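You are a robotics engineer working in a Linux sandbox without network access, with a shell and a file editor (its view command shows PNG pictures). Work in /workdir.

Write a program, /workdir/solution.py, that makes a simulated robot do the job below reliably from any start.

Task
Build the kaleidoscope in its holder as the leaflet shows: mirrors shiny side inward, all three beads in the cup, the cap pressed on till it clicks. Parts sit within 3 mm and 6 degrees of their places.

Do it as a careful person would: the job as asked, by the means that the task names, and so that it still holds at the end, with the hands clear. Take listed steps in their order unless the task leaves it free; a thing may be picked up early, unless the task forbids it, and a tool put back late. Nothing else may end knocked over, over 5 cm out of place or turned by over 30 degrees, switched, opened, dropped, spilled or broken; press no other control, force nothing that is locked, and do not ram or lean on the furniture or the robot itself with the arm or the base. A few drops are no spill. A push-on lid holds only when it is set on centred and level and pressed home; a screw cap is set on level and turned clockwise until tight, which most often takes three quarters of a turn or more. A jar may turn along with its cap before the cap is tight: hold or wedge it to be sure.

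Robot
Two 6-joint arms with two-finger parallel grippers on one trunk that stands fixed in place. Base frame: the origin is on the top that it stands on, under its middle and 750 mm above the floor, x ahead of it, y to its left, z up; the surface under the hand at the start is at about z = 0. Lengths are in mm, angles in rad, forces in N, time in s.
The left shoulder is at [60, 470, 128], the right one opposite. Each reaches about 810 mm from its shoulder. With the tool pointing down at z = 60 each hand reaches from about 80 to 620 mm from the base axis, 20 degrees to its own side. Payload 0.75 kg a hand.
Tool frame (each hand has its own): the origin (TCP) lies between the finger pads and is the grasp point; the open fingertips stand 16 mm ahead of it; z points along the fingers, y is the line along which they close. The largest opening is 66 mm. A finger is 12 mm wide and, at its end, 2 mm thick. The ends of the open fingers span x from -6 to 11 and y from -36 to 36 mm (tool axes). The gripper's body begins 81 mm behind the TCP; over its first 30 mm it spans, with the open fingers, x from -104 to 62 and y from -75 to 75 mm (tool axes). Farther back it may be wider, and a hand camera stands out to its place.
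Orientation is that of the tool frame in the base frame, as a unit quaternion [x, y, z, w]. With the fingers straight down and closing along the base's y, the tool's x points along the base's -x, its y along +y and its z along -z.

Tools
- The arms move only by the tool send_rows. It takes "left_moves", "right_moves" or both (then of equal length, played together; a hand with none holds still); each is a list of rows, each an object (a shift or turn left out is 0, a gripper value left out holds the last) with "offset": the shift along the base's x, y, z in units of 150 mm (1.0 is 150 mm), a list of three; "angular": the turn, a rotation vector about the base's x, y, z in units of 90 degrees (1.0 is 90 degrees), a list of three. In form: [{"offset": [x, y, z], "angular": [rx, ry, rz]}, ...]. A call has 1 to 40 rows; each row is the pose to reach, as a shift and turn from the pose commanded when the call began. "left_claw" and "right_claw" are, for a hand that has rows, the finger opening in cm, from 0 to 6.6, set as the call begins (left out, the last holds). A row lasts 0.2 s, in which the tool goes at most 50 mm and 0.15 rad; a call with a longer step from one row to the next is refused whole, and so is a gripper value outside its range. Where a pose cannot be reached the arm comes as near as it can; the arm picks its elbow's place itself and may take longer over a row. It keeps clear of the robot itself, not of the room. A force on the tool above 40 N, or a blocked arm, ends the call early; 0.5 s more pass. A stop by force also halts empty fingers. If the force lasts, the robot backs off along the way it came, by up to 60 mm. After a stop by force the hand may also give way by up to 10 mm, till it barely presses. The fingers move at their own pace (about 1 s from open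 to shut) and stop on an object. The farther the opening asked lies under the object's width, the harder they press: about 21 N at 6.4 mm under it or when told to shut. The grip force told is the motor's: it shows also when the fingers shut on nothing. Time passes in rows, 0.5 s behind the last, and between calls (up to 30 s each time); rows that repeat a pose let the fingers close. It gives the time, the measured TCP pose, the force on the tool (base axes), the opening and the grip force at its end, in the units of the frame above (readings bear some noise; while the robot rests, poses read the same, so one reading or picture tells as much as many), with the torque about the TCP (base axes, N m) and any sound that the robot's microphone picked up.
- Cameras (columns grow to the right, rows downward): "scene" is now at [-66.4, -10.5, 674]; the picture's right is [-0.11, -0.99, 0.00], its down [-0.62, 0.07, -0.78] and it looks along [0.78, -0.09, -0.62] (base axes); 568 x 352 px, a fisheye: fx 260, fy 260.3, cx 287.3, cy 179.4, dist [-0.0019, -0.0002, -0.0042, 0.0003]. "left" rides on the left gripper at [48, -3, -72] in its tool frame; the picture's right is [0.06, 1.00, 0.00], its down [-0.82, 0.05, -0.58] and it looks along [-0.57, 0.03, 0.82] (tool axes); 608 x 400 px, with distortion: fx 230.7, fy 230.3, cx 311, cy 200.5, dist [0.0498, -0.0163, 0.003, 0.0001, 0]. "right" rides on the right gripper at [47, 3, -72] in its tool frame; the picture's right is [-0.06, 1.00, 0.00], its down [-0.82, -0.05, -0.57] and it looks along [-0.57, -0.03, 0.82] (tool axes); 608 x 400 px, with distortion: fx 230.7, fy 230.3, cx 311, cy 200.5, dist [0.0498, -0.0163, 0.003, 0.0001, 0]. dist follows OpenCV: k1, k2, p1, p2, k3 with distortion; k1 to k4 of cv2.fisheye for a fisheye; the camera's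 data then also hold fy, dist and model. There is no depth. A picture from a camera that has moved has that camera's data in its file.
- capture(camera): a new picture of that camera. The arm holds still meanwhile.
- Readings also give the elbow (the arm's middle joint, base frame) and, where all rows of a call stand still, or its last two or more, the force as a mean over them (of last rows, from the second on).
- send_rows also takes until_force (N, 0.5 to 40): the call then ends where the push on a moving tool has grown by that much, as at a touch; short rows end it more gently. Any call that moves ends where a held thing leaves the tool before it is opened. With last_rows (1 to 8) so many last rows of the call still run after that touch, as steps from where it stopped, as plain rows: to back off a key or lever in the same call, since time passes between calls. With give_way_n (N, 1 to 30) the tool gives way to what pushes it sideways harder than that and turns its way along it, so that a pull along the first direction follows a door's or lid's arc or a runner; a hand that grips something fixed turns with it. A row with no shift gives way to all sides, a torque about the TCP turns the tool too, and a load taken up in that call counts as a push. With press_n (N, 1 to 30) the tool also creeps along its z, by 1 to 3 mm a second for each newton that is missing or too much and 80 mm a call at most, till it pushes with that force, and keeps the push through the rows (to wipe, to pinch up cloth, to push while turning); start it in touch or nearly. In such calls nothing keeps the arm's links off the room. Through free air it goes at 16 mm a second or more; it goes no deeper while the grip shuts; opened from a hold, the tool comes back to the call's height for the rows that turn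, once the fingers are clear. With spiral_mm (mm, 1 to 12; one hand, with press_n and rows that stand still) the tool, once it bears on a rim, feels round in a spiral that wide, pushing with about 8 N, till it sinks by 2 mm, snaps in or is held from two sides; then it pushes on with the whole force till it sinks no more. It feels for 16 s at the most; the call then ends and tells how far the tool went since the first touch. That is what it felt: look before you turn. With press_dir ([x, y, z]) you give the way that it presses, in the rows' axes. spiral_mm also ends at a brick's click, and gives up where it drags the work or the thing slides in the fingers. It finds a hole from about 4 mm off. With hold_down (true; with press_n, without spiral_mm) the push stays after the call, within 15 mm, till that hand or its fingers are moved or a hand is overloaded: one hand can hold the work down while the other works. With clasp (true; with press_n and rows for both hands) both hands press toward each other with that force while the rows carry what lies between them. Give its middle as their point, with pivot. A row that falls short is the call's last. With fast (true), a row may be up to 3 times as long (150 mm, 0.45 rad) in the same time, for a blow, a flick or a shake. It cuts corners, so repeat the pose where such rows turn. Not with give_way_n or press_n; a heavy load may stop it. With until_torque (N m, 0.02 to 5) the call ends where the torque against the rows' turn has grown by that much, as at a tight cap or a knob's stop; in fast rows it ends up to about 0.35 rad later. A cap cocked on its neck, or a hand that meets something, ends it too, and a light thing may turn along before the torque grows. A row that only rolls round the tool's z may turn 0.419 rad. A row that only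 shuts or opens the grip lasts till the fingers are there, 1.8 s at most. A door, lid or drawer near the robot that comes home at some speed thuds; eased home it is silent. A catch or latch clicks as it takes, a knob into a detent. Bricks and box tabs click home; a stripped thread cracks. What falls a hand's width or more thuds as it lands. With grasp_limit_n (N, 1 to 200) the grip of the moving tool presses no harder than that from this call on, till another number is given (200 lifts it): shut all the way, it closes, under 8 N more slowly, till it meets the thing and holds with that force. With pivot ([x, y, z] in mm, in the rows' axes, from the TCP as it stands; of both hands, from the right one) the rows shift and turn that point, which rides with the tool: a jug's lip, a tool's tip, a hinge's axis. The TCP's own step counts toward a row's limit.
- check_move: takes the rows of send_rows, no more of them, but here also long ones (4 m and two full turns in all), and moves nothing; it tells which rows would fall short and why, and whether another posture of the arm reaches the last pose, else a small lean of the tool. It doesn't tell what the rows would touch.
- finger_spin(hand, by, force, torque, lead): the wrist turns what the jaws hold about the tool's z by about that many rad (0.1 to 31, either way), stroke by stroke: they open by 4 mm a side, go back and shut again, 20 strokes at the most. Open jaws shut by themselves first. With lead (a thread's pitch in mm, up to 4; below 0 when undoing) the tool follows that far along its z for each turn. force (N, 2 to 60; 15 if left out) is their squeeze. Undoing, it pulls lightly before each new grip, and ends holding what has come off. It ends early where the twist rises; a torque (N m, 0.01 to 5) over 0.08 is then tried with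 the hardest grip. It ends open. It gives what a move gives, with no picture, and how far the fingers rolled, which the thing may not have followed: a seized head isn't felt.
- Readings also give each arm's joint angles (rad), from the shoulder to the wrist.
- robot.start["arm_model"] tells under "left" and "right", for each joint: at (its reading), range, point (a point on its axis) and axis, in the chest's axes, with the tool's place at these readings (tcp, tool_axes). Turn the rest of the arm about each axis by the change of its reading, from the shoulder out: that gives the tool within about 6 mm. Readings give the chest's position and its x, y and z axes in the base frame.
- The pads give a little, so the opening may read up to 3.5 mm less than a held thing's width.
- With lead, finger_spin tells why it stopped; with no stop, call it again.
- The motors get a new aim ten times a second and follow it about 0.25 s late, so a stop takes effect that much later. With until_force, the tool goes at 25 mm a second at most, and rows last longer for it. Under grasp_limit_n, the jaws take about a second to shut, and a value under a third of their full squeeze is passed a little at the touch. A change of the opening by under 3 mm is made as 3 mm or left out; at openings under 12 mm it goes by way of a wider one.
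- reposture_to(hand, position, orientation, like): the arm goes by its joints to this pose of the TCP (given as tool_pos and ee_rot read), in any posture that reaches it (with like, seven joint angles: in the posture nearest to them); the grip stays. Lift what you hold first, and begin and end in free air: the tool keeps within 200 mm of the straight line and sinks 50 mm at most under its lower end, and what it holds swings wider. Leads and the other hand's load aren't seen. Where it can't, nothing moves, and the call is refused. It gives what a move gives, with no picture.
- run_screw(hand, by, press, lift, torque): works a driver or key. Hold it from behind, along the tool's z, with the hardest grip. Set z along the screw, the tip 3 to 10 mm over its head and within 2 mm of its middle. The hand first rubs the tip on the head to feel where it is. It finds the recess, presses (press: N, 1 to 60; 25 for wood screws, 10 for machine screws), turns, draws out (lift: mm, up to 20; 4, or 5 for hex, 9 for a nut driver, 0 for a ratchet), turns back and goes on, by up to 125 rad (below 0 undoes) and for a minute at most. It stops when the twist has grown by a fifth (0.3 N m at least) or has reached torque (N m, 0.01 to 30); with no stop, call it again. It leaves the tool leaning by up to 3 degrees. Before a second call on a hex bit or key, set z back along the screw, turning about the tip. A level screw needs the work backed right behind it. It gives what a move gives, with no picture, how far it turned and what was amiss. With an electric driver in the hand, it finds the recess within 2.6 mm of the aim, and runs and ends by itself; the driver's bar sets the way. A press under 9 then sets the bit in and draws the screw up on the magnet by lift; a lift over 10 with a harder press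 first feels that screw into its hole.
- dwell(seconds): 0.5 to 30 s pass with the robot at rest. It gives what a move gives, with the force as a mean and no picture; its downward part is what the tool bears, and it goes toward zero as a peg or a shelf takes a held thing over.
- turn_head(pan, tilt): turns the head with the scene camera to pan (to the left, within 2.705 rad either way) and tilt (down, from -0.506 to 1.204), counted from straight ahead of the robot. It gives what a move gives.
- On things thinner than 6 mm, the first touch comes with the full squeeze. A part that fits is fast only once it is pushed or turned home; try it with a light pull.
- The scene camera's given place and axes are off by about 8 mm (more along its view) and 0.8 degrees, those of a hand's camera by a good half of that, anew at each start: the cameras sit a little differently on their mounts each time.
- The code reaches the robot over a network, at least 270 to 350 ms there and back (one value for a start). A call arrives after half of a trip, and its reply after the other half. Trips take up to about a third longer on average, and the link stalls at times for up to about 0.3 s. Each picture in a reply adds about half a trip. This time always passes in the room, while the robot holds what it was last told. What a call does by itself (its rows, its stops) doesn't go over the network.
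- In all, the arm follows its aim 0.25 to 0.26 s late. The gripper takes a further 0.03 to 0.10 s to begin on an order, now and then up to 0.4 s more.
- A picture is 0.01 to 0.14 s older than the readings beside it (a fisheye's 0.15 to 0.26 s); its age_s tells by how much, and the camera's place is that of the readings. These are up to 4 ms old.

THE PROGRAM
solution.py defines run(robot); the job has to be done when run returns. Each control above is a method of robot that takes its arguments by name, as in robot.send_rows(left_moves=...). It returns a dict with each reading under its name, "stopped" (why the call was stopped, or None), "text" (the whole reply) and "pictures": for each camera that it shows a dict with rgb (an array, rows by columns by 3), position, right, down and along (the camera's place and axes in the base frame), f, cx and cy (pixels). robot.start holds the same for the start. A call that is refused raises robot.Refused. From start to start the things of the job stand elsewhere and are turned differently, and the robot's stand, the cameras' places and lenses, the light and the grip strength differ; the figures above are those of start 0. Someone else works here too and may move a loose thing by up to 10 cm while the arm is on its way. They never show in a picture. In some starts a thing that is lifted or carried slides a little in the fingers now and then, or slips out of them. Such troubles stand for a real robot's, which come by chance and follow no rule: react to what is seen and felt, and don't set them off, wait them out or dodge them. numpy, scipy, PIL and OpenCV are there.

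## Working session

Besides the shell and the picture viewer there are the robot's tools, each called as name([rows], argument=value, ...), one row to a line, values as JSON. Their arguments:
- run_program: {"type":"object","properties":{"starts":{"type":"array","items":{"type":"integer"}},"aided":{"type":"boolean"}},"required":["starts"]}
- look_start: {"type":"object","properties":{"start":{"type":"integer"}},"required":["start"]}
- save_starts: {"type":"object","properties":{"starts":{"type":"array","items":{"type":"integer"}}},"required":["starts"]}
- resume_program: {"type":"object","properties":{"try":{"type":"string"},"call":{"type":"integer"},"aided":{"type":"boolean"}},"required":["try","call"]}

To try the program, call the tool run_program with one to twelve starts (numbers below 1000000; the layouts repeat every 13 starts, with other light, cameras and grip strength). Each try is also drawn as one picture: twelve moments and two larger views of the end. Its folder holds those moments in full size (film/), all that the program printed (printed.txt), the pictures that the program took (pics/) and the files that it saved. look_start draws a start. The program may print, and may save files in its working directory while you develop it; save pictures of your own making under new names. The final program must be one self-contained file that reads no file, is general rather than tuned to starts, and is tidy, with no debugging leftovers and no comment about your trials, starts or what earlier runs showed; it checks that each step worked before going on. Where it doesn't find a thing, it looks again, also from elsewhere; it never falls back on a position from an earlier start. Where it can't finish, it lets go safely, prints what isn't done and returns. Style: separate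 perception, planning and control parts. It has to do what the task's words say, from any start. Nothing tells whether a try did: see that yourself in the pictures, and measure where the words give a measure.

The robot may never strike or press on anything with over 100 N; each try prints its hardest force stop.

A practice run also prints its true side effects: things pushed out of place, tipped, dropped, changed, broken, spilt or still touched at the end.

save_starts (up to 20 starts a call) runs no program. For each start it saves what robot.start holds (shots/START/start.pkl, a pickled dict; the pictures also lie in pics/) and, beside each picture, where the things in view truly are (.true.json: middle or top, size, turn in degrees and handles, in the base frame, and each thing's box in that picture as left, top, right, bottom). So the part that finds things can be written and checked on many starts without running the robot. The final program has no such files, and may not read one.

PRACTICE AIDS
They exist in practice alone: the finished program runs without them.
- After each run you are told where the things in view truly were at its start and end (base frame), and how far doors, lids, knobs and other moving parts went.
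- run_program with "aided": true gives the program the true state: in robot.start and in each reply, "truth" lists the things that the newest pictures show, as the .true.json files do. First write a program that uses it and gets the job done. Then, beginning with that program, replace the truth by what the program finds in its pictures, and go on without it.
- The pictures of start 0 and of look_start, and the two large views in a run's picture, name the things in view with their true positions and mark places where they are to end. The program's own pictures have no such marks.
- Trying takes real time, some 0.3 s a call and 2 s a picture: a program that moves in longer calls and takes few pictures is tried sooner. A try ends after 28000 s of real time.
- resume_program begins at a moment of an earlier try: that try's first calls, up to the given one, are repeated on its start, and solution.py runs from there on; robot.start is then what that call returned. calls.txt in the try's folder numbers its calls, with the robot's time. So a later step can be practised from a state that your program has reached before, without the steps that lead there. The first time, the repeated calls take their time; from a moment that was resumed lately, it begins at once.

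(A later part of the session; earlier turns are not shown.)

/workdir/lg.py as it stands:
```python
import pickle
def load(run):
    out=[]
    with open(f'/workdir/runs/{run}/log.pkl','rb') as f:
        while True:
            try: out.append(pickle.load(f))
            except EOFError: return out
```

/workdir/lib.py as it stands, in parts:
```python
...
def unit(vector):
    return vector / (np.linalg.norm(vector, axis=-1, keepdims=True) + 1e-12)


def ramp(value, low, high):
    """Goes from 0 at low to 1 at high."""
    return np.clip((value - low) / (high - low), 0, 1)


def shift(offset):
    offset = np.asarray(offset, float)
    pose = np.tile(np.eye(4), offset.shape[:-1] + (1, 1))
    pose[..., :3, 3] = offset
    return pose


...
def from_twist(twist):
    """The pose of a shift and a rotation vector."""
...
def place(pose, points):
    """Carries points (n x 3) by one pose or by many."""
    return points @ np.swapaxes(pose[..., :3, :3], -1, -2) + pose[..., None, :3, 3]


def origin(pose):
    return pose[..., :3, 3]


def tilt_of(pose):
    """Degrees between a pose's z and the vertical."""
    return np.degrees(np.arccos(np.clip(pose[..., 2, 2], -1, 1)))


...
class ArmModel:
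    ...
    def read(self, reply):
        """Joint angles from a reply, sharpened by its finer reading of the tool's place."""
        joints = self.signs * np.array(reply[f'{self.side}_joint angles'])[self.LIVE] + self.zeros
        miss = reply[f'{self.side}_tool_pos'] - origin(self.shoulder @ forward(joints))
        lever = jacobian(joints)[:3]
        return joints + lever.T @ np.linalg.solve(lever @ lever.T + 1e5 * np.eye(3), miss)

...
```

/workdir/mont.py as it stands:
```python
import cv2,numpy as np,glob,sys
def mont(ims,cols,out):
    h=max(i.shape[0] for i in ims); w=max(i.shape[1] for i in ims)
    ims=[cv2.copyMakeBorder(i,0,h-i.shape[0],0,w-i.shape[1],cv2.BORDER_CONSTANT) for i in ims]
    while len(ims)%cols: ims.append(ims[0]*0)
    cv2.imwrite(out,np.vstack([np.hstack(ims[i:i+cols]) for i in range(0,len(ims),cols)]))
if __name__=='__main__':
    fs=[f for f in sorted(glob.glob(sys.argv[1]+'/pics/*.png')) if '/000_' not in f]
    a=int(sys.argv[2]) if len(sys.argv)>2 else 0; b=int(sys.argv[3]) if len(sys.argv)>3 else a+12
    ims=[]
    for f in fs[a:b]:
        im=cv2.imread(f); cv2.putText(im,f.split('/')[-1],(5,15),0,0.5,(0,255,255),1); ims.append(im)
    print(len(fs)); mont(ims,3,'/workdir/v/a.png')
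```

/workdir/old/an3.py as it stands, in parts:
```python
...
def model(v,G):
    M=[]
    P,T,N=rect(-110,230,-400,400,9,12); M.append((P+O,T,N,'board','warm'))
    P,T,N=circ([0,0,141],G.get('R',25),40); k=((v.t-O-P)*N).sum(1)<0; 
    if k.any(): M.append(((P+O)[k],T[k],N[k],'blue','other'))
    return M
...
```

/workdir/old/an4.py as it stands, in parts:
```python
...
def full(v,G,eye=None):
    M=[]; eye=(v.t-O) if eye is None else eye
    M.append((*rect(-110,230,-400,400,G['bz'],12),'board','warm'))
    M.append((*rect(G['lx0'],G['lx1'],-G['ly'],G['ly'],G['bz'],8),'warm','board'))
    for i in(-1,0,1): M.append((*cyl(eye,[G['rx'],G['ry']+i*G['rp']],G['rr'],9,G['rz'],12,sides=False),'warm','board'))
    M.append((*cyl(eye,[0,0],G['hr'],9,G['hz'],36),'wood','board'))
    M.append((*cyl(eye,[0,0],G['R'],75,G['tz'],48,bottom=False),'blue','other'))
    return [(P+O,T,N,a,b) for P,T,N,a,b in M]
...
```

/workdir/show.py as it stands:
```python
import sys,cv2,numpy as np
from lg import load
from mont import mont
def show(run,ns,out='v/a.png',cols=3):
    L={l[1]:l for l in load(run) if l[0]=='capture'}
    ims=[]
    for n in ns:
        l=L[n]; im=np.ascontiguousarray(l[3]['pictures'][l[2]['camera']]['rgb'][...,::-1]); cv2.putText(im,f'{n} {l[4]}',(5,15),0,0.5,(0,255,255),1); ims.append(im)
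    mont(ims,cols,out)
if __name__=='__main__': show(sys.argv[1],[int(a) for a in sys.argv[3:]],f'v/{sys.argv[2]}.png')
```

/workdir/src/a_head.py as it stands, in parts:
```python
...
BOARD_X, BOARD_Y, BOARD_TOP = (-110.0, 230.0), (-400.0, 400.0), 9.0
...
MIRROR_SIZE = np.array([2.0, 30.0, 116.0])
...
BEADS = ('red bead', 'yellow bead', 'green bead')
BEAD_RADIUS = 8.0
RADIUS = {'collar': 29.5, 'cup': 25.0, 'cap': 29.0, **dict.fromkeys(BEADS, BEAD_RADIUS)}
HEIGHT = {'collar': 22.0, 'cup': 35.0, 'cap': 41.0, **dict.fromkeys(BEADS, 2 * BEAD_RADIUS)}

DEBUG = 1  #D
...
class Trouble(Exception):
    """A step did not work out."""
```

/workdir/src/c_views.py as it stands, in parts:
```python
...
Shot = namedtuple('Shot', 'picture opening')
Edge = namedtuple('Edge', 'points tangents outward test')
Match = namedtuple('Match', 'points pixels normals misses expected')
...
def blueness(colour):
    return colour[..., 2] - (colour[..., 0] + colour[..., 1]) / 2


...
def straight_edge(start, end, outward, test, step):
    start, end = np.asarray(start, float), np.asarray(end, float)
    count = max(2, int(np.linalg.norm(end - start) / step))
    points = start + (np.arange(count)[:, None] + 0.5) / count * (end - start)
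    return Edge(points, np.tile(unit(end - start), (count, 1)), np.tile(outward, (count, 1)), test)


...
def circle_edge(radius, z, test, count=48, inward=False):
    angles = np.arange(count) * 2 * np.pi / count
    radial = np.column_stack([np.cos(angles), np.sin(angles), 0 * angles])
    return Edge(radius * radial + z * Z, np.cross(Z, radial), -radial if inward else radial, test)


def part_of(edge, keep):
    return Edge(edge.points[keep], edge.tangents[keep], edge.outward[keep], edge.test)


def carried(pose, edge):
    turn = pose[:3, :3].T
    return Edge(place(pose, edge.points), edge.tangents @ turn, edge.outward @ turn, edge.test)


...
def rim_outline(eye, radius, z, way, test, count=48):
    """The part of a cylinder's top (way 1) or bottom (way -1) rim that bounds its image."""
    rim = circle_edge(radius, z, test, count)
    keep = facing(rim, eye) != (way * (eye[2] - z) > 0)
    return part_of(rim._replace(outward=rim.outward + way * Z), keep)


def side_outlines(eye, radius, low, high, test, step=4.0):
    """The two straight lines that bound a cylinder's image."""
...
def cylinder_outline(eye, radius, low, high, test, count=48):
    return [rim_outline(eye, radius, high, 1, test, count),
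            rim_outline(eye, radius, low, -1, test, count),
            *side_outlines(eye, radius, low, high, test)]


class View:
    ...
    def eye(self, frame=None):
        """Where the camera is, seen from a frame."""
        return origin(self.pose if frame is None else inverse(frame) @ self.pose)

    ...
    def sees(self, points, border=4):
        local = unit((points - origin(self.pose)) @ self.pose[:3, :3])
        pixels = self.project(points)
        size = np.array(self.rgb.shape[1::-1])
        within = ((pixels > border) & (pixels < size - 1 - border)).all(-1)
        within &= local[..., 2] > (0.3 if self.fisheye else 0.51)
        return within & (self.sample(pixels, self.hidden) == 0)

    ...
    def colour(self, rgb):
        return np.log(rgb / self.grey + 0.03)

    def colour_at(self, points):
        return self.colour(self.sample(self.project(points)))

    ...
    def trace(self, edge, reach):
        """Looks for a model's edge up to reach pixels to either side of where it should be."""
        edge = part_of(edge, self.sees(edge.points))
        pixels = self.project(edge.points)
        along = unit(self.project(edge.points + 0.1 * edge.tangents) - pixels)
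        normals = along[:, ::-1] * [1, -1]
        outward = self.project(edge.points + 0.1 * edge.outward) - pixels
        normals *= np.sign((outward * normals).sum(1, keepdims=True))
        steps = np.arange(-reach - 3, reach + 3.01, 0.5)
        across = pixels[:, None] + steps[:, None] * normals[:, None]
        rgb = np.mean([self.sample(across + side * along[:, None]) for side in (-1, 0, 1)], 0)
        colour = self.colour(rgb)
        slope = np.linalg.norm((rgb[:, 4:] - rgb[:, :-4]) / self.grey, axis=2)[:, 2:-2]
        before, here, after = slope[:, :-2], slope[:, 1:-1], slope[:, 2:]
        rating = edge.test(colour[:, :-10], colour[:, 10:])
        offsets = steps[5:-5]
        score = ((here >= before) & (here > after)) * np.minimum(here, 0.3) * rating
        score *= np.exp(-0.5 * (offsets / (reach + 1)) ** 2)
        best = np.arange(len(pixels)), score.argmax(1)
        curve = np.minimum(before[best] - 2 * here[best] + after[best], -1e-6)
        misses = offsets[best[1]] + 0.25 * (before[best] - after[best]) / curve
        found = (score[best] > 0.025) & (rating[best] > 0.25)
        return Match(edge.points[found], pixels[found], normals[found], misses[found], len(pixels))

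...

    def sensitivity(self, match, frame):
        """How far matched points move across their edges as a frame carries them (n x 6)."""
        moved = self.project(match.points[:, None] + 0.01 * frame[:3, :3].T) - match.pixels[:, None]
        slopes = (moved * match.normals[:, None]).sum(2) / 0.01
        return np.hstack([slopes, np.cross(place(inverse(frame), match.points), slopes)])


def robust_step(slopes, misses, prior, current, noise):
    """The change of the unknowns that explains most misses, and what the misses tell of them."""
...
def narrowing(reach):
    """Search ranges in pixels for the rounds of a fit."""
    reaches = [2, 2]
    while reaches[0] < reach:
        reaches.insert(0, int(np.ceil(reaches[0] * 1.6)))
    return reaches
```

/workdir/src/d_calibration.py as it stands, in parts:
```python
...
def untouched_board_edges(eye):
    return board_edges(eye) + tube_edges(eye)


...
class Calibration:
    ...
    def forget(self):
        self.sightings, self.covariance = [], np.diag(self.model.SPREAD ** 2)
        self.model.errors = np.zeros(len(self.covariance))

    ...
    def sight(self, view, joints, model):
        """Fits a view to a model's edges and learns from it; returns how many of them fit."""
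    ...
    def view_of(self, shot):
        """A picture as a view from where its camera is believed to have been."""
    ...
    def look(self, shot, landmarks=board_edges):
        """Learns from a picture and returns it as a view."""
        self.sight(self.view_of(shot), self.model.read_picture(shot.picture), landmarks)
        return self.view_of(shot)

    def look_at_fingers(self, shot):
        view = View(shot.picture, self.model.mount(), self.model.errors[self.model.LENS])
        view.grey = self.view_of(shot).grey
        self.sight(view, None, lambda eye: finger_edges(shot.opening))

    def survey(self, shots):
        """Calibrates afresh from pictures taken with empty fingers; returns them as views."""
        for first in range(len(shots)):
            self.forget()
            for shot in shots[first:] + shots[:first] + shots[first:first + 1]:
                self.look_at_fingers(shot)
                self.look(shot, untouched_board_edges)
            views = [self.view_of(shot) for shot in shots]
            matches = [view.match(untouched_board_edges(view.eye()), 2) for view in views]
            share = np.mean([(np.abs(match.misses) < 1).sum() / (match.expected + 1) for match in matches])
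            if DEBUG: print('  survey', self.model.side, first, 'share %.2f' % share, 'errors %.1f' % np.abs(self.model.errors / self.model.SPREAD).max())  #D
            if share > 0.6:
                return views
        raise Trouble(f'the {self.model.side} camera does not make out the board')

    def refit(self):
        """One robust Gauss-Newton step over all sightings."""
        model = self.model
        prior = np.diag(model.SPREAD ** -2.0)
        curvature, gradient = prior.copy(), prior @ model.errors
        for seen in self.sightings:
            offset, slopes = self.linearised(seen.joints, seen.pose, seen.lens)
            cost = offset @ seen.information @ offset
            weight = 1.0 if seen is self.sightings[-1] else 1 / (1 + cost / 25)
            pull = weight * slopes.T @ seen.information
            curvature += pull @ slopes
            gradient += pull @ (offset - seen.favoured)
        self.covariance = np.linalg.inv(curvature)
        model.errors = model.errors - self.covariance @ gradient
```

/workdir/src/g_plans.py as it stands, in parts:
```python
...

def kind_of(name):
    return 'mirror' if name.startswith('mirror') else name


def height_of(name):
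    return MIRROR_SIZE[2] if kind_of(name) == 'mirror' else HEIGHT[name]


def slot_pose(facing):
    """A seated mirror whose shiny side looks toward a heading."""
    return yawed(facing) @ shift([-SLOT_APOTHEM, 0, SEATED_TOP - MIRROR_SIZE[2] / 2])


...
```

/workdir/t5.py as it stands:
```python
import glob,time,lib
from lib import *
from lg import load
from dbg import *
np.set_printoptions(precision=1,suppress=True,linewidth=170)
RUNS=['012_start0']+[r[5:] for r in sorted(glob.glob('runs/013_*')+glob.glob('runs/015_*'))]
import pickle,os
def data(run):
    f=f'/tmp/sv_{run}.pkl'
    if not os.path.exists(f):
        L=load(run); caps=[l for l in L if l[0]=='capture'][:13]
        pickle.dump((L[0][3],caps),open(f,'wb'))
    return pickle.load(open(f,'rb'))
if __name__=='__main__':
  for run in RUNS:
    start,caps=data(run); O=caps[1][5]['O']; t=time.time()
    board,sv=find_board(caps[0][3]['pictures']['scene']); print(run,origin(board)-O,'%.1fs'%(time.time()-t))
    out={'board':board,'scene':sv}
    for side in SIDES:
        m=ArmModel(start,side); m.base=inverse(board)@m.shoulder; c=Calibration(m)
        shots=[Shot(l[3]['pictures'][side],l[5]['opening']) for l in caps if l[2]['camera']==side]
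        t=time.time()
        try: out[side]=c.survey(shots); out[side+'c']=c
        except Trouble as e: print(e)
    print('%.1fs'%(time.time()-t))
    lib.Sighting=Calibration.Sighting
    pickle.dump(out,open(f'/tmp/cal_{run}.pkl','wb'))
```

View /workdir/v/a.png

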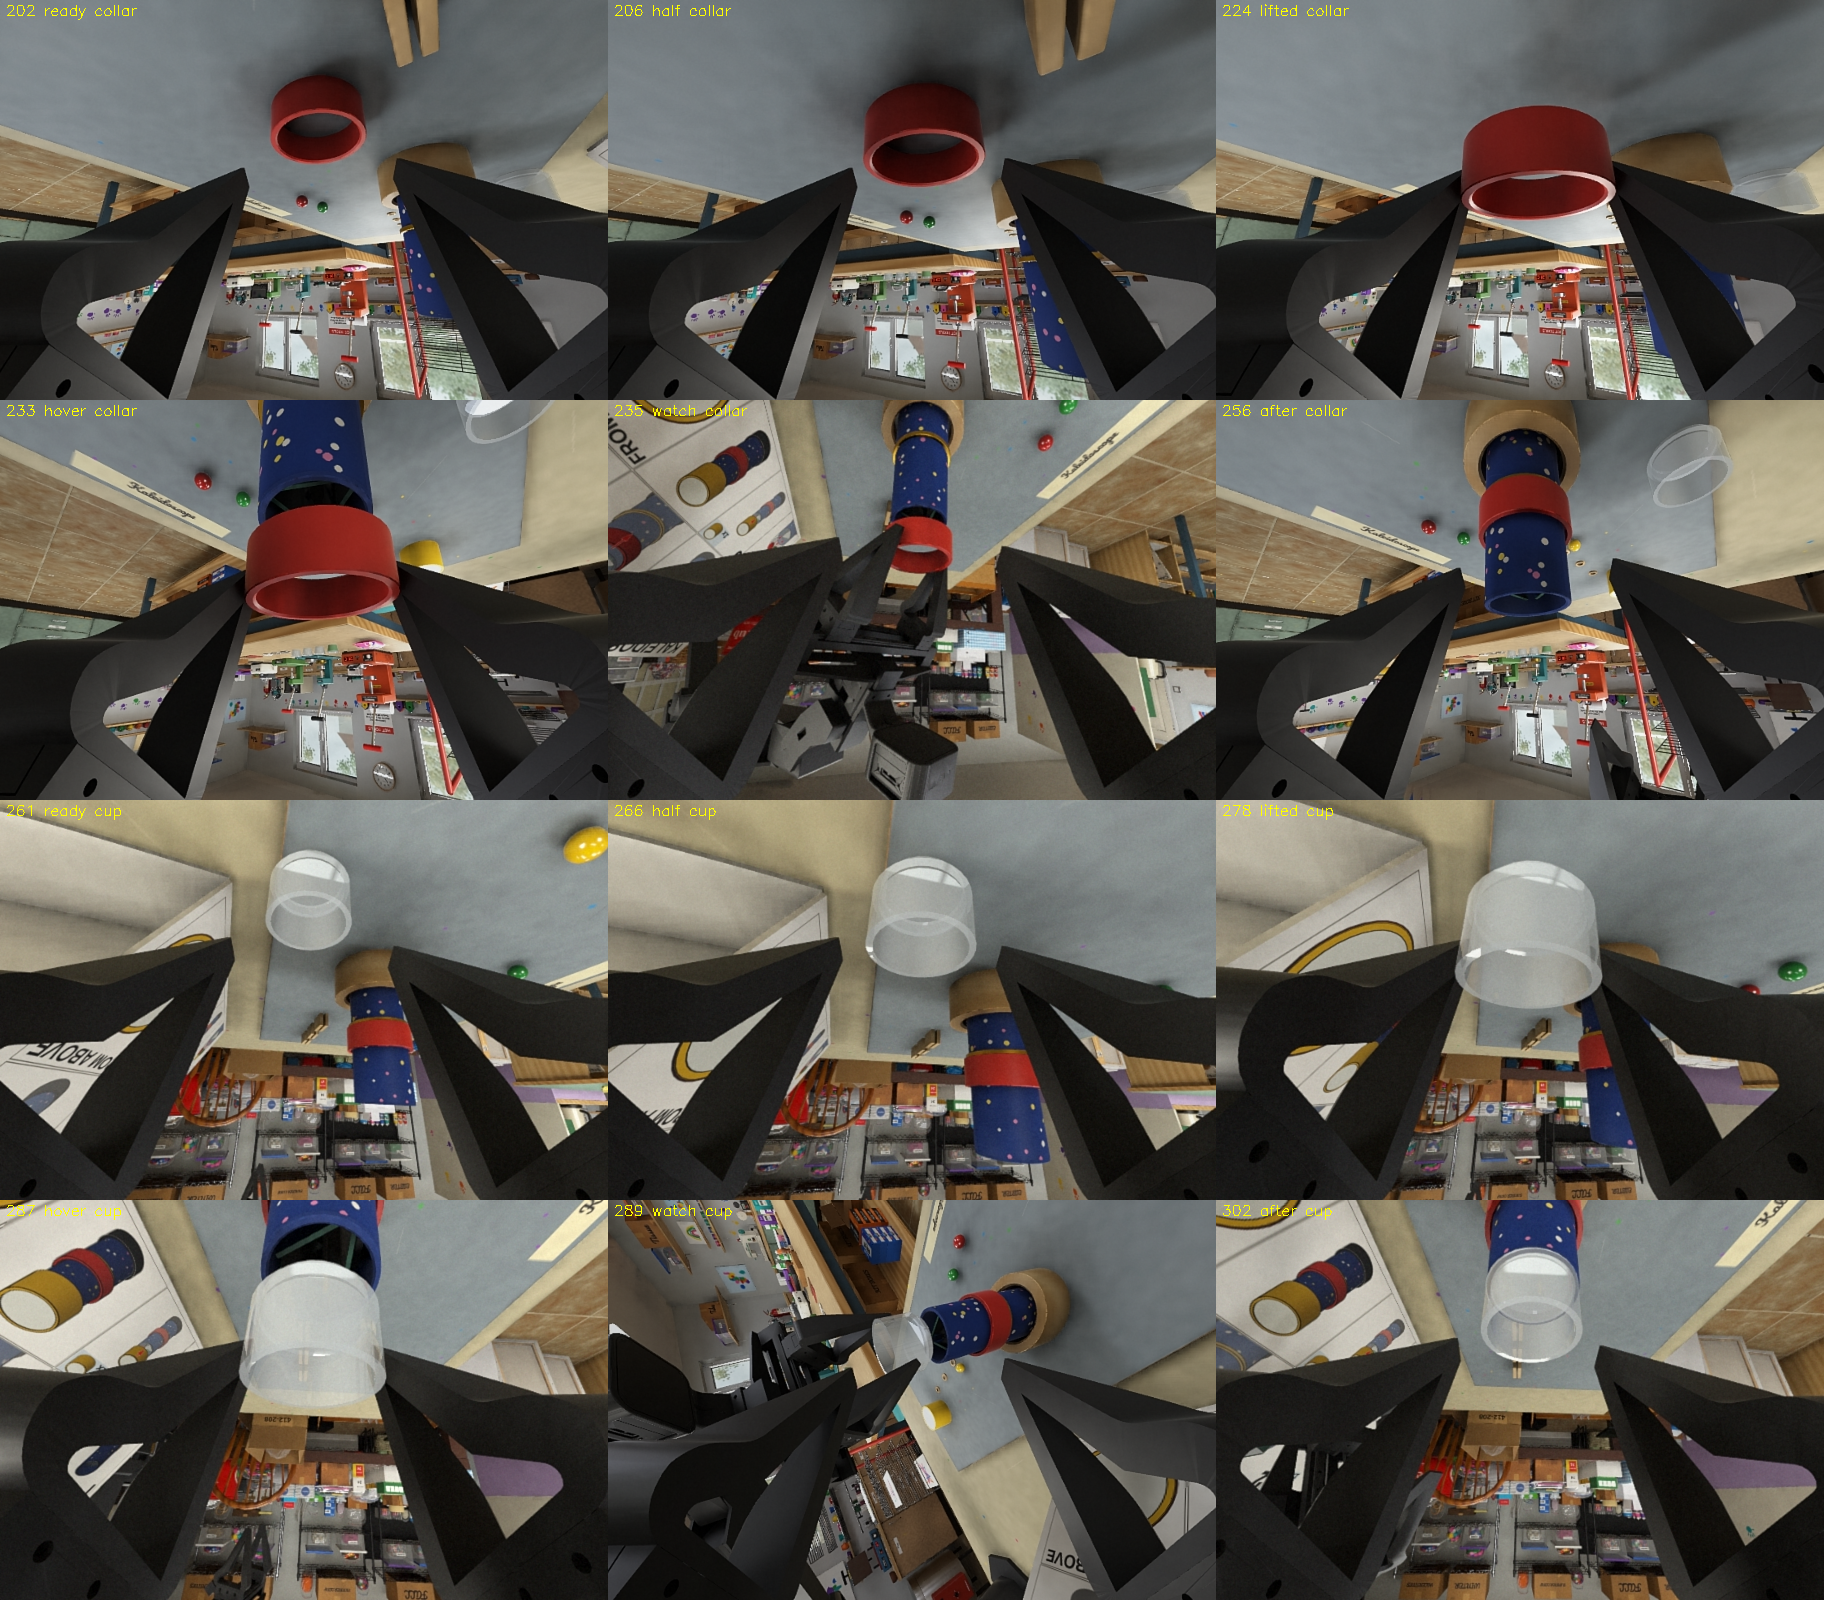

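```bash
cd /workdir; python3 show.py 012_start0 a 34 50 55 57 88 105 109 111 142 159 169 171;  python3 show.py 012_start0 b 80 83 134 137 194 197 450 455 472 481 483 500
```

```text
(no output)
```

View /workdir/v/a.png

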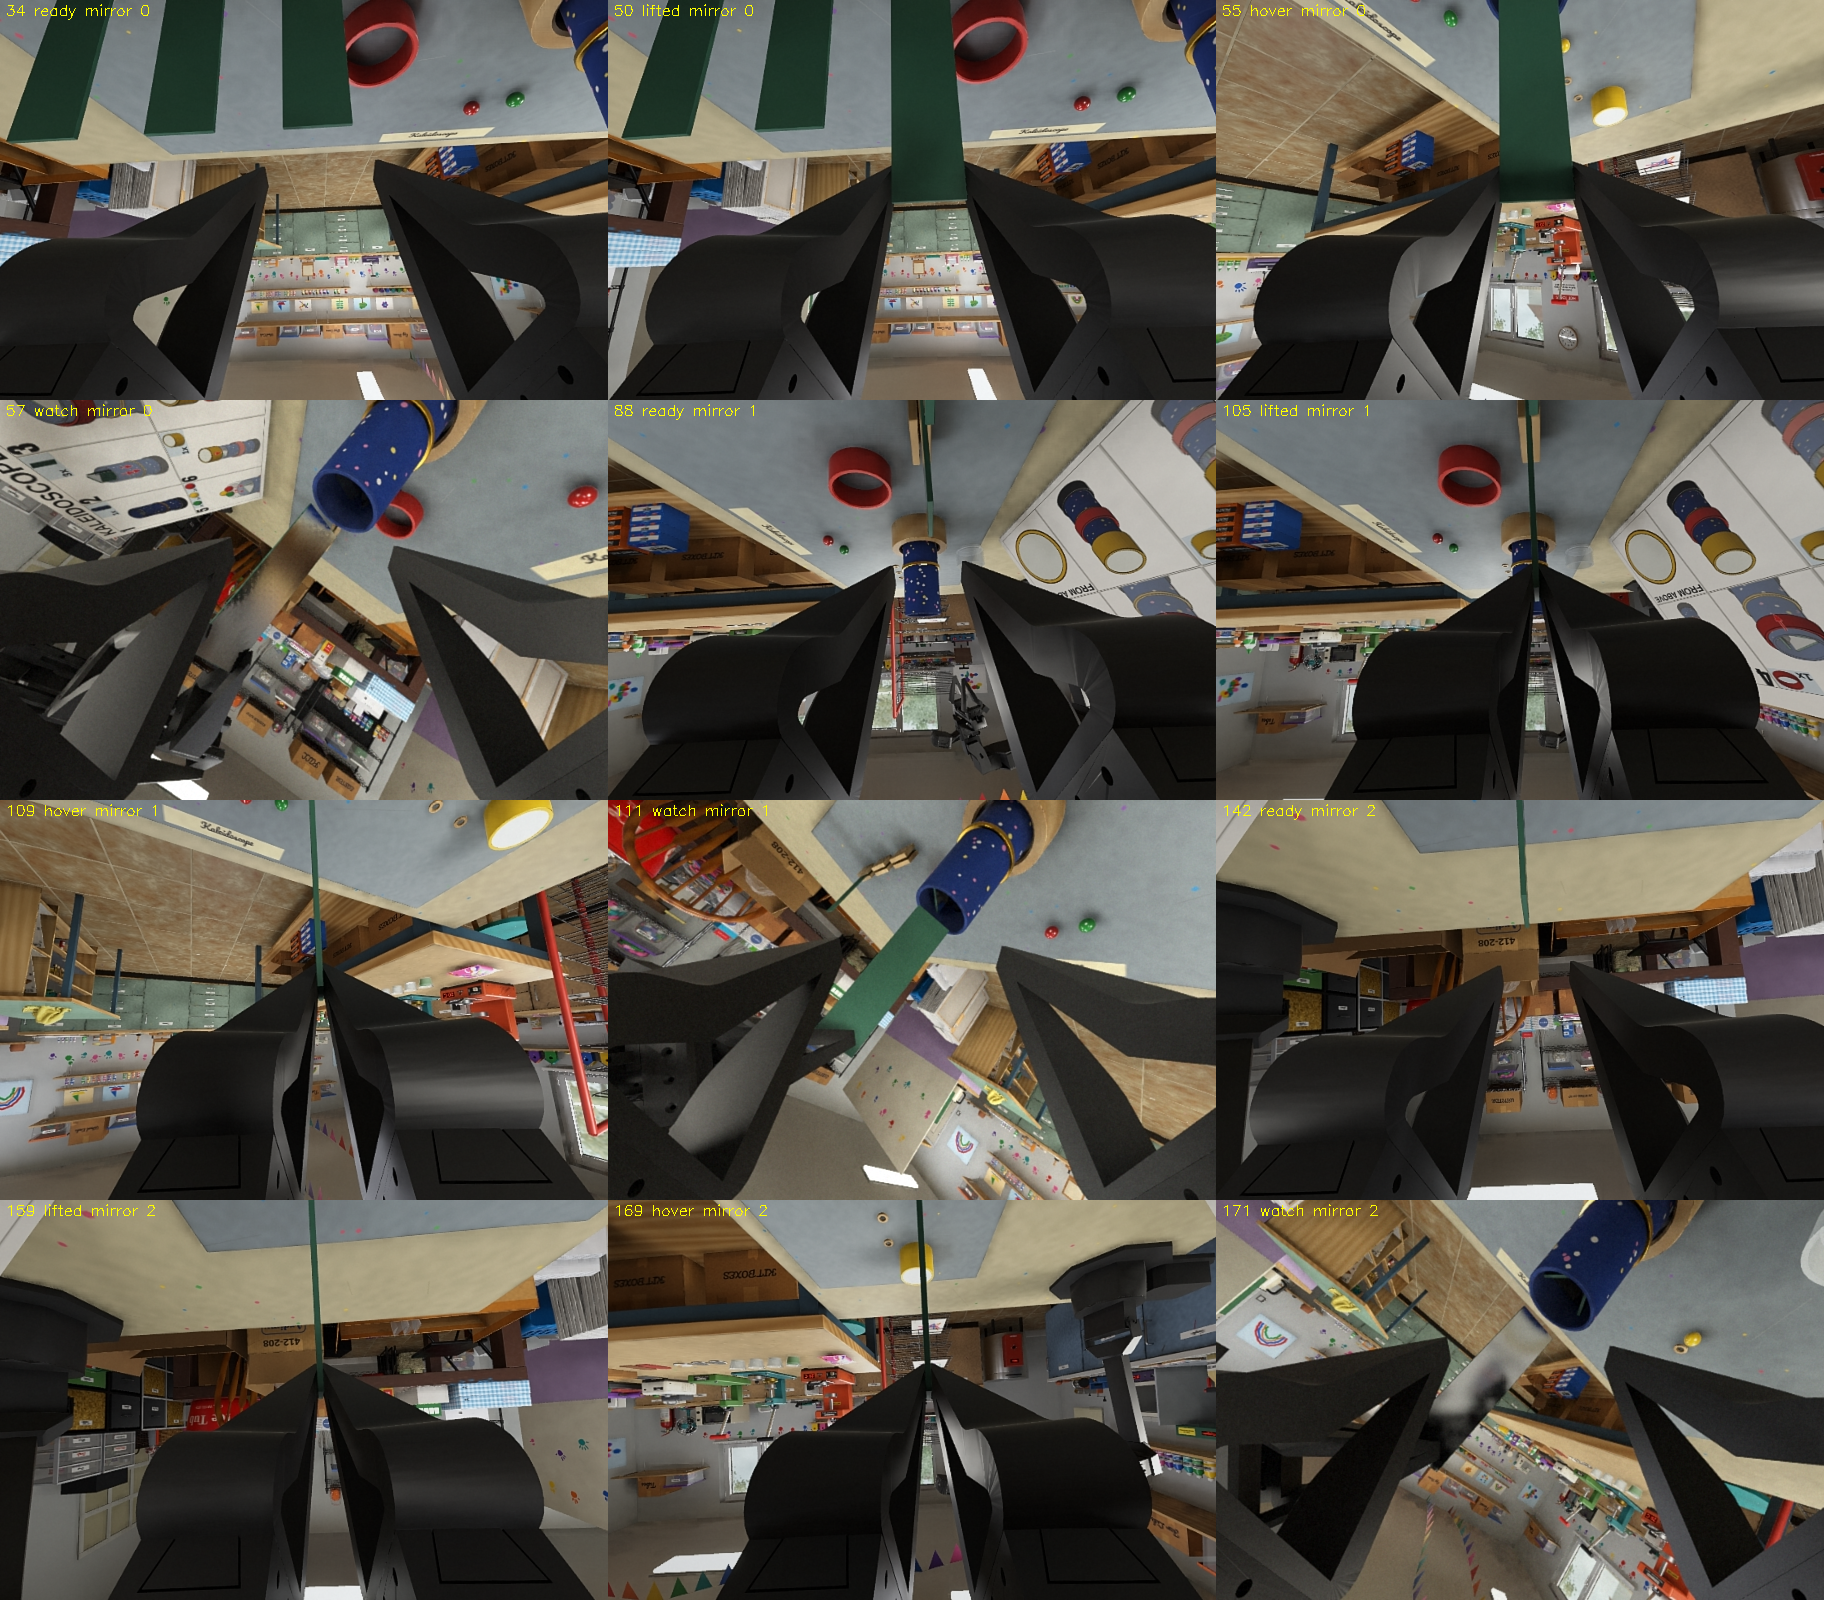

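View /workdir/v/b.png

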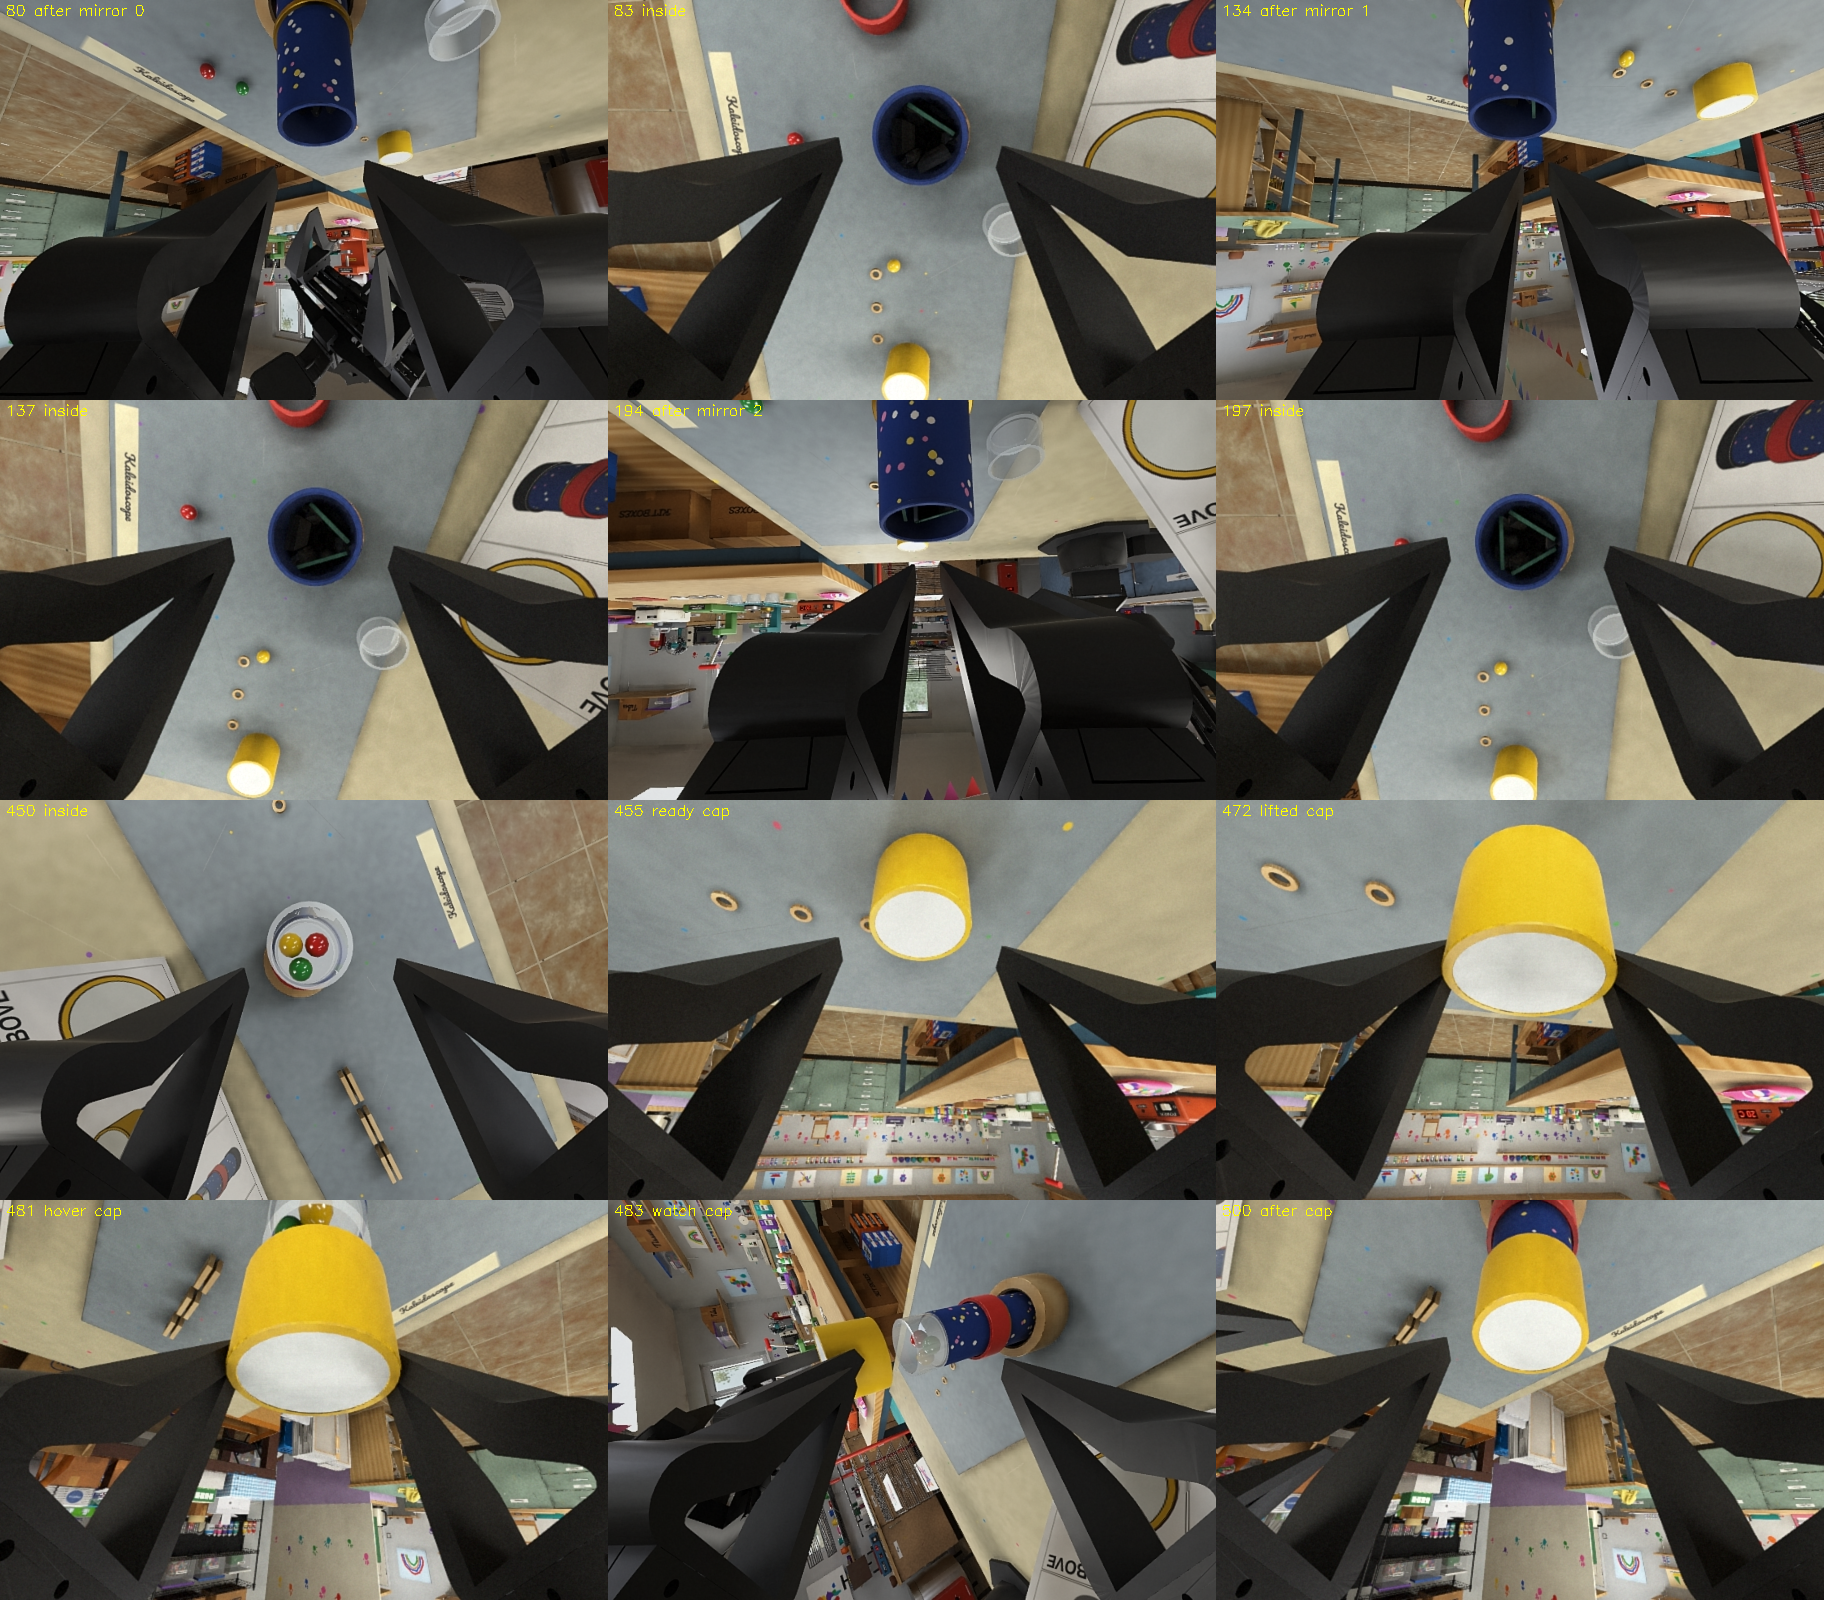

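```bash
cd /workdir; python3 - <<'E'
import re
s=open('src/d_calibration.py').read()
old=s[s.index("    def survey(self, shots):"):s.index("    def refit(self):")]
new='''    def survey(self, shots):
        """Calibrates afresh from pictures taken with empty fingers; returns them as views."""
        results = []
        for first in range(len(shots)):
            self.forget()
            for shot in shots[first:] + shots[:first] + shots[first:first + 1]:
                self.look_at_fingers(shot)
                self.look(shot, untouched_board_edges)
            views = [self.view_of(shot) for shot in shots]
            share = np.mean([view.share(untouched_board_edges(view.eye())) for view in views])
            if DEBUG: print('  survey', self.model.side, first, 'share %.2f' % share, 'errors %.1f' % np.abs(self.model.errors / self.model.SPREAD).max())  #D
            results.append((share, views, self.sightings, self.covariance, self.model.errors))
            if share > 0.7:
                break
        share, views, self.sightings, self.covariance, self.model.errors = max(
            results, key=lambda result: result[0])
        if share < 0.5:
            raise Trouble(f'the {self.model.side} camera does not make out the board')
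        return views

'''
s=s.replace(old,new)
open('src/d_calibration.py','w').write(s)
s=open('src/c_views.py').read()
s=s.replace('''    def sensitivity(self, match, frame):''','''    def share(self, edges):
        """The share of a model's edges that shows where it should."""
        match = self.match(edges, 2)
        return (np.abs(match.misses) < 1).sum() / (match.expected + 1)

    def sensitivity(self, match, frame):''')
s=s.replace('''        rating = edge.test(colour[:, :-10], colour[:, 10:])
''','''        rating = edge.test(colour[:, :-10], colour[:, 10:])
        if edge.thin:
            rating = np.maximum(rating, edge.test(colour[:, 3:-7], colour[:, 10:]))
''')
s=s.replace("Edge = namedtuple('Edge', 'points tangents outward test')","Edge = namedtuple('Edge', 'points tangents outward test thin', defaults=[False])")
s=s.replace("    return Edge(edge.points[keep], edge.tangents[keep], edge.outward[keep], edge.test)","    return Edge(edge.points[keep], edge.tangents[keep], edge.outward[keep], *edge[3:])")
s=s.replace("    return Edge(place(pose, edge.points), edge.tangents @ turn, edge.outward @ turn, edge.test)","    return Edge(place(pose, edge.points), edge.tangents @ turn, edge.outward @ turn, *edge[3:])")
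open('src/c_views.py','w').write(s)
s=open('src/a_head.py').read()
s=s.replace('''HEIGHT = {''','''FOOT_RADIUS = {**RADIUS, 'cup': 21.5, **dict.fromkeys(BEADS, 0.0)}
CUP_FOOT, CUP_BORE, CAP_WINDOW = 6.5, 22.0, 25.0
HEIGHT = {''')
open('src/a_head.py','w').write(s)
E
cat >> src/e_things.py <<'E'


def paleness(colour):
    return colour[..., 2] - 0.5 * np.maximum(blueness(colour), 0)


# What sets a part off from its surroundings: a colour feature, its least value and its step.
TINTS = {'collar': (redness, 0.6, 0.4), 'cap': (yellowness, 0.4, 0.3), 'cup': (paleness, -0.5, 0.09),
         'red bead': (redness, 0.5, 0.35), 'yellow bead': (yellowness, 0.35, 0.25),
         'green bead': (greenness, 0.25, 0.2), 'mirror': (greenness, 0.1, 0.18)}
Fit = namedtuple('Fit', 'pose share')


def tint_test(name):
    feature, least, step = TINTS[kind_of(name)]
    return lambda inner, outer: (ramp(feature(inner) - feature(outer), step / 4, step)
                                 * ramp(feature(inner), least - step / 2, least + step / 2))


def bead_outline(eye, test):
    way, distance = unit(eye), max(np.linalg.norm(eye), 2 * BEAD_RADIUS)
    frame = np.eye(4)
    frame[:3, :3] = Rotation.align_vectors(way, Z)[0].as_matrix()
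    near = BEAD_RADIUS ** 2 / distance
    return [carried(frame, circle_edge(np.sqrt(BEAD_RADIUS ** 2 - near ** 2), near, test, 24))]


def mirror_outline(eye, test):
    """The borders of the green faces in sight. The shiny face is the one toward x."""
    half, axes = MIRROR_SIZE / 2, np.eye(3)

    def green(axis, way):
        return way * eye[axis] > half[axis] and (axis, way) != (0, 1)

    edges = []
    for (face, beside), way, side in itertools.product(itertools.permutations(range(3), 2),
                                                       (1, -1), (1, -1)):
        if green(face, way) and not green(beside, side):
            middle = (way * axes[face] + side * axes[beside]) * half
            along = axes[3 - face - beside] * half
            if along.max() > MIRROR_SIZE[0]:
                edge = straight_edge(middle - along, middle + along, side * axes[beside], test, 3)
                edges.append(edge._replace(thin=True))
    return edges


def outline_of(name):
    """A function from the eye's place, in a part's frame, to the part's edges."""
    test, half = tint_test(name), height_of(name) / 2

    def outline(eye):
        if name in BEADS:
            return bead_outline(eye, test)
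        if kind_of(name) == 'mirror':
            return mirror_outline(eye, test)
        if name == 'cup':
            rims = [circle_edge(RADIUS[name], half, test), circle_edge(CUP_BORE, half, test, inward=True)]
            return [*(rim._replace(thin=True) for rim in rims),
                    *side_outlines(eye, RADIUS[name], CUP_FOOT - half, half, test),
                    rim_outline(eye, FOOT_RADIUS[name], -half, -1, test)]
        edges = cylinder_outline(eye, RADIUS[name], -half, half, test)
        if name == 'cap' and eye[2] > half:
            edges[0] = edges[0]._replace(thin=True)
            edges.append(circle_edge(CAP_WINDOW, half, test, inward=True)._replace(thin=True))
        return edges

    return outline


def doubt(sideways, upward, tilt, turn=0.0):
    """Spread of a pose, from millimetres and degrees."""
    return np.array([sideways, sideways, upward, *np.radians([tilt, tilt, turn])]) + 1e-4


def fit_pose(views, outline, pose, spread, reach=6):
    """Moves a model until its outline fits the views, and tells which share of it does.

    A seventh unknown is the number of pixels by which blur has swollen the outline.
    """
    prior, change = np.diag(np.append(spread, 0.4) ** -2.0), np.zeros(7)
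    for pixels in narrowing(reach):
        moved = pose @ from_twist(change[:6])
        matches = [view.match([carried(moved, edge) for edge in outline(view.eye(moved))], pixels)
                   for view in views]
        slopes = np.vstack([view.sensitivity(match, moved) for view, match in zip(views, matches)])
        slopes = np.column_stack([slopes, np.ones(len(slopes))])
        misses = np.concatenate([match.misses for match in matches]) - change[6]
        redundancy = max(1, len(misses) / 20 / len(views))
        step = robust_step(slopes, misses, redundancy * prior, change, max(0.5, pixels / 7))[0]
        change = change + step
    fitting = (np.abs(misses - slopes @ step) < 1).sum()
    if DEBUG > 2: print('   swell %.2f' % change[6], fitting, sum(match.expected for match in matches))  #D
    return Fit(pose @ from_twist(change[:6]), fitting / max(sum(match.expected for match in matches), 20))


def resting_poses(name, spot):
    """How a round part may stand near a spot: on the board, across its edge or beside it."""
    limits = np.array([BOARD_X, BOARD_Y])
    beyond = np.abs(spot - limits.mean(1)) - np.ptp(limits, axis=1) / 2
    axis, foot, half = beyond.argmax(), FOOT_RADIUS[name], HEIGHT[name] / 2
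    poses = []
    if beyond[axis] < 5:
        poses.append(shift([*spot, BOARD_TOP + half]))
    if beyond[axis] > foot - 5:
        poses.append(shift([*spot, half]))
    if 0 < beyond[axis] < foot + 10 and foot:
        tilt = np.arctan(BOARD_TOP / (foot + max(beyond[axis] - half / 3, 0)))
        outward = np.eye(3)[axis] * np.sign(spot[axis])
        poses.append(from_twist([*spot, foot * np.sin(tilt) + half * np.cos(tilt), *np.cross(Z, outward) * tilt]))
    return poses


def likely_spots(views, name, count=6):
    """Places where the top of a round part seems to show in the views, best first."""
    cell, (feature, least, step) = 2.0, TINTS[name]
    x, y = np.meshgrid(np.arange(BOARD_X[0] - 130, BOARD_X[1] + 40, cell),
                       np.arange(BOARD_Y[0] - 80, BOARD_Y[1] + 80, cell))
    top = BOARD_TOP + (BEAD_RADIUS if name in BEADS else HEIGHT[name])
    points = np.stack([x, y, np.full(x.shape, top)], -1)
    radii = np.hypot(*np.mgrid[-20:21, -20:21]) * cell - RADIUS[name]
    on, off = (radii < -0.5) & (radii > (-9 if name in BEADS else -3.5)), np.abs(radii - 6) < 3
    kernel = on / on.sum() - 0.6 * off / off.sum()
    votes = np.zeros(x.shape)
    for view in views:
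        values = feature(view.colour_at(points))
        contrast = ramp(values - cv2.GaussianBlur(values, None, 8 / cell), 0, 0.7 * step)
        evidence = contrast * (values > least - step / 2) * view.sees(points)
        votes += np.maximum(cv2.filter2D(evidence, -1, kernel), 0) ** 2
    peaks = np.flatnonzero((votes == cv2.dilate(votes, np.ones((9, 9)))) & (votes > 0.01))
    return points.reshape(-1, 3)[peaks[np.argsort(-votes.flat[peaks])[:count]], :2]


def find_round_part(views, name):
    """The best fit of a round part that stands anywhere in the views."""
    fits = [Fit(None, 0.0)]
    for spot in likely_spots(views, name):
        for pose in resting_poses(name, spot):
            near = [view for view in views if view.sees(origin(pose)[None], 10)[0]]
            if near:
                fits.append(fit_pose(near, outline_of(name), pose, doubt(5, 1, 0.5 + tilt_of(pose) / 5), 4))
                if DEBUG > 1: print('    ', name, origin(fits[-1].pose), len(near), '%.2f' % fits[-1].share)  #D
    return max(fits, key=lambda fit: fit.share)
E
python3 - <<'E'
s=open('/workdir/src/g_plans.py').read()
a=s.index("def kind_of(name):"); b=s.index("def slot_pose(facing):")
blk=s[a:b]; s=s[:a]+s[b:]
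open('/workdir/src/g_plans.py','w').write(s)
h=open('/workdir/src/a_head.py').read()
h=h.rstrip('\n')+'\n\n\n'+blk.rstrip('\n')+'\n'
open('/workdir/src/a_head.py','w').write(h)
E
python3 build.py; python3 t5.py 2>&1 | grep -v "^  survey .* 0 share 0.[789]"
```

```text
012_start0 [ 4. 15.  0.] 0.1s
2.5s
013_start14 [-6. -9.  0.] 0.1s
2.5s
013_start16 [18. -1.  0.] 0.1s
  survey right 0 share 0.66 errors 1.6
  survey right 1 share 0.67 errors 1.5
  survey right 2 share 0.66 errors 1.6
  survey right 3 share 0.66 errors 1.5
  survey right 4 share 0.66 errors 1.5
  survey right 5 share 0.13 errors 2.6
12.6s
013_start17 [12. 17.  0.] 0.1s
2.0s
013_start19 [12.  3.  0.] 0.1s
2.1s
013_start20 [-6. 21.  0.] 0.1s
1.8s
013_start21 [ -4. -11.   0.] 0.1s
  survey right 0 share 0.54 errors 2.8
  survey right 1 share 0.54 errors 2.7
  survey right 2 share 0.52 errors 3.0
  survey right 3 share 0.76 errors 1.6
7.8s
013_start23 [ 0. 25.  0.] 0.1s
2.1s
013_start24 [0. 9. 0.] 0.1s
1.8s
015_start15 [-10.  -3.   0.] 0.1s
1.7s
015_start18 [10. 13.  0.] 0.1s
2.2s
015_start22 [-6.  3.  0.] 0.1s
  survey right 0 share 0.58 errors 4.3
  survey right 1 share 0.72 errors 1.9
3.9s
015_start25 [-14.   3.   0.] 0.1s
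2.2s
015_start26 [0. 5. 0.] 0.1s
2.1s
015_start27 [ 14. -11.   0.] 0.1s
2.2s
015_start28 [-4. 13.  0.] 0.1s
1.8s
015_start29 [12.  7.  0.] 0.1s
2.1s
015_start30 [ 6. 13.  0.] 0.1s
2.2s
015_start31 [-2. -5.  0.] 0.1s
2.3s
015_start32 [-14.  -3.   0.] 0.1s
2.2s
015_start33 [2. 3. 0.] 0.1s
  survey left 0 share 0.57 errors 2.9
  survey left 1 share 0.65 errors 2.5
  survey left 2 share 0.61 errors 2.5
  survey left 3 share 0.59 errors 2.1
  survey left 4 share 0.61 errors 2.6
  survey left 5 share 0.56 errors 2.5
2.1s
```

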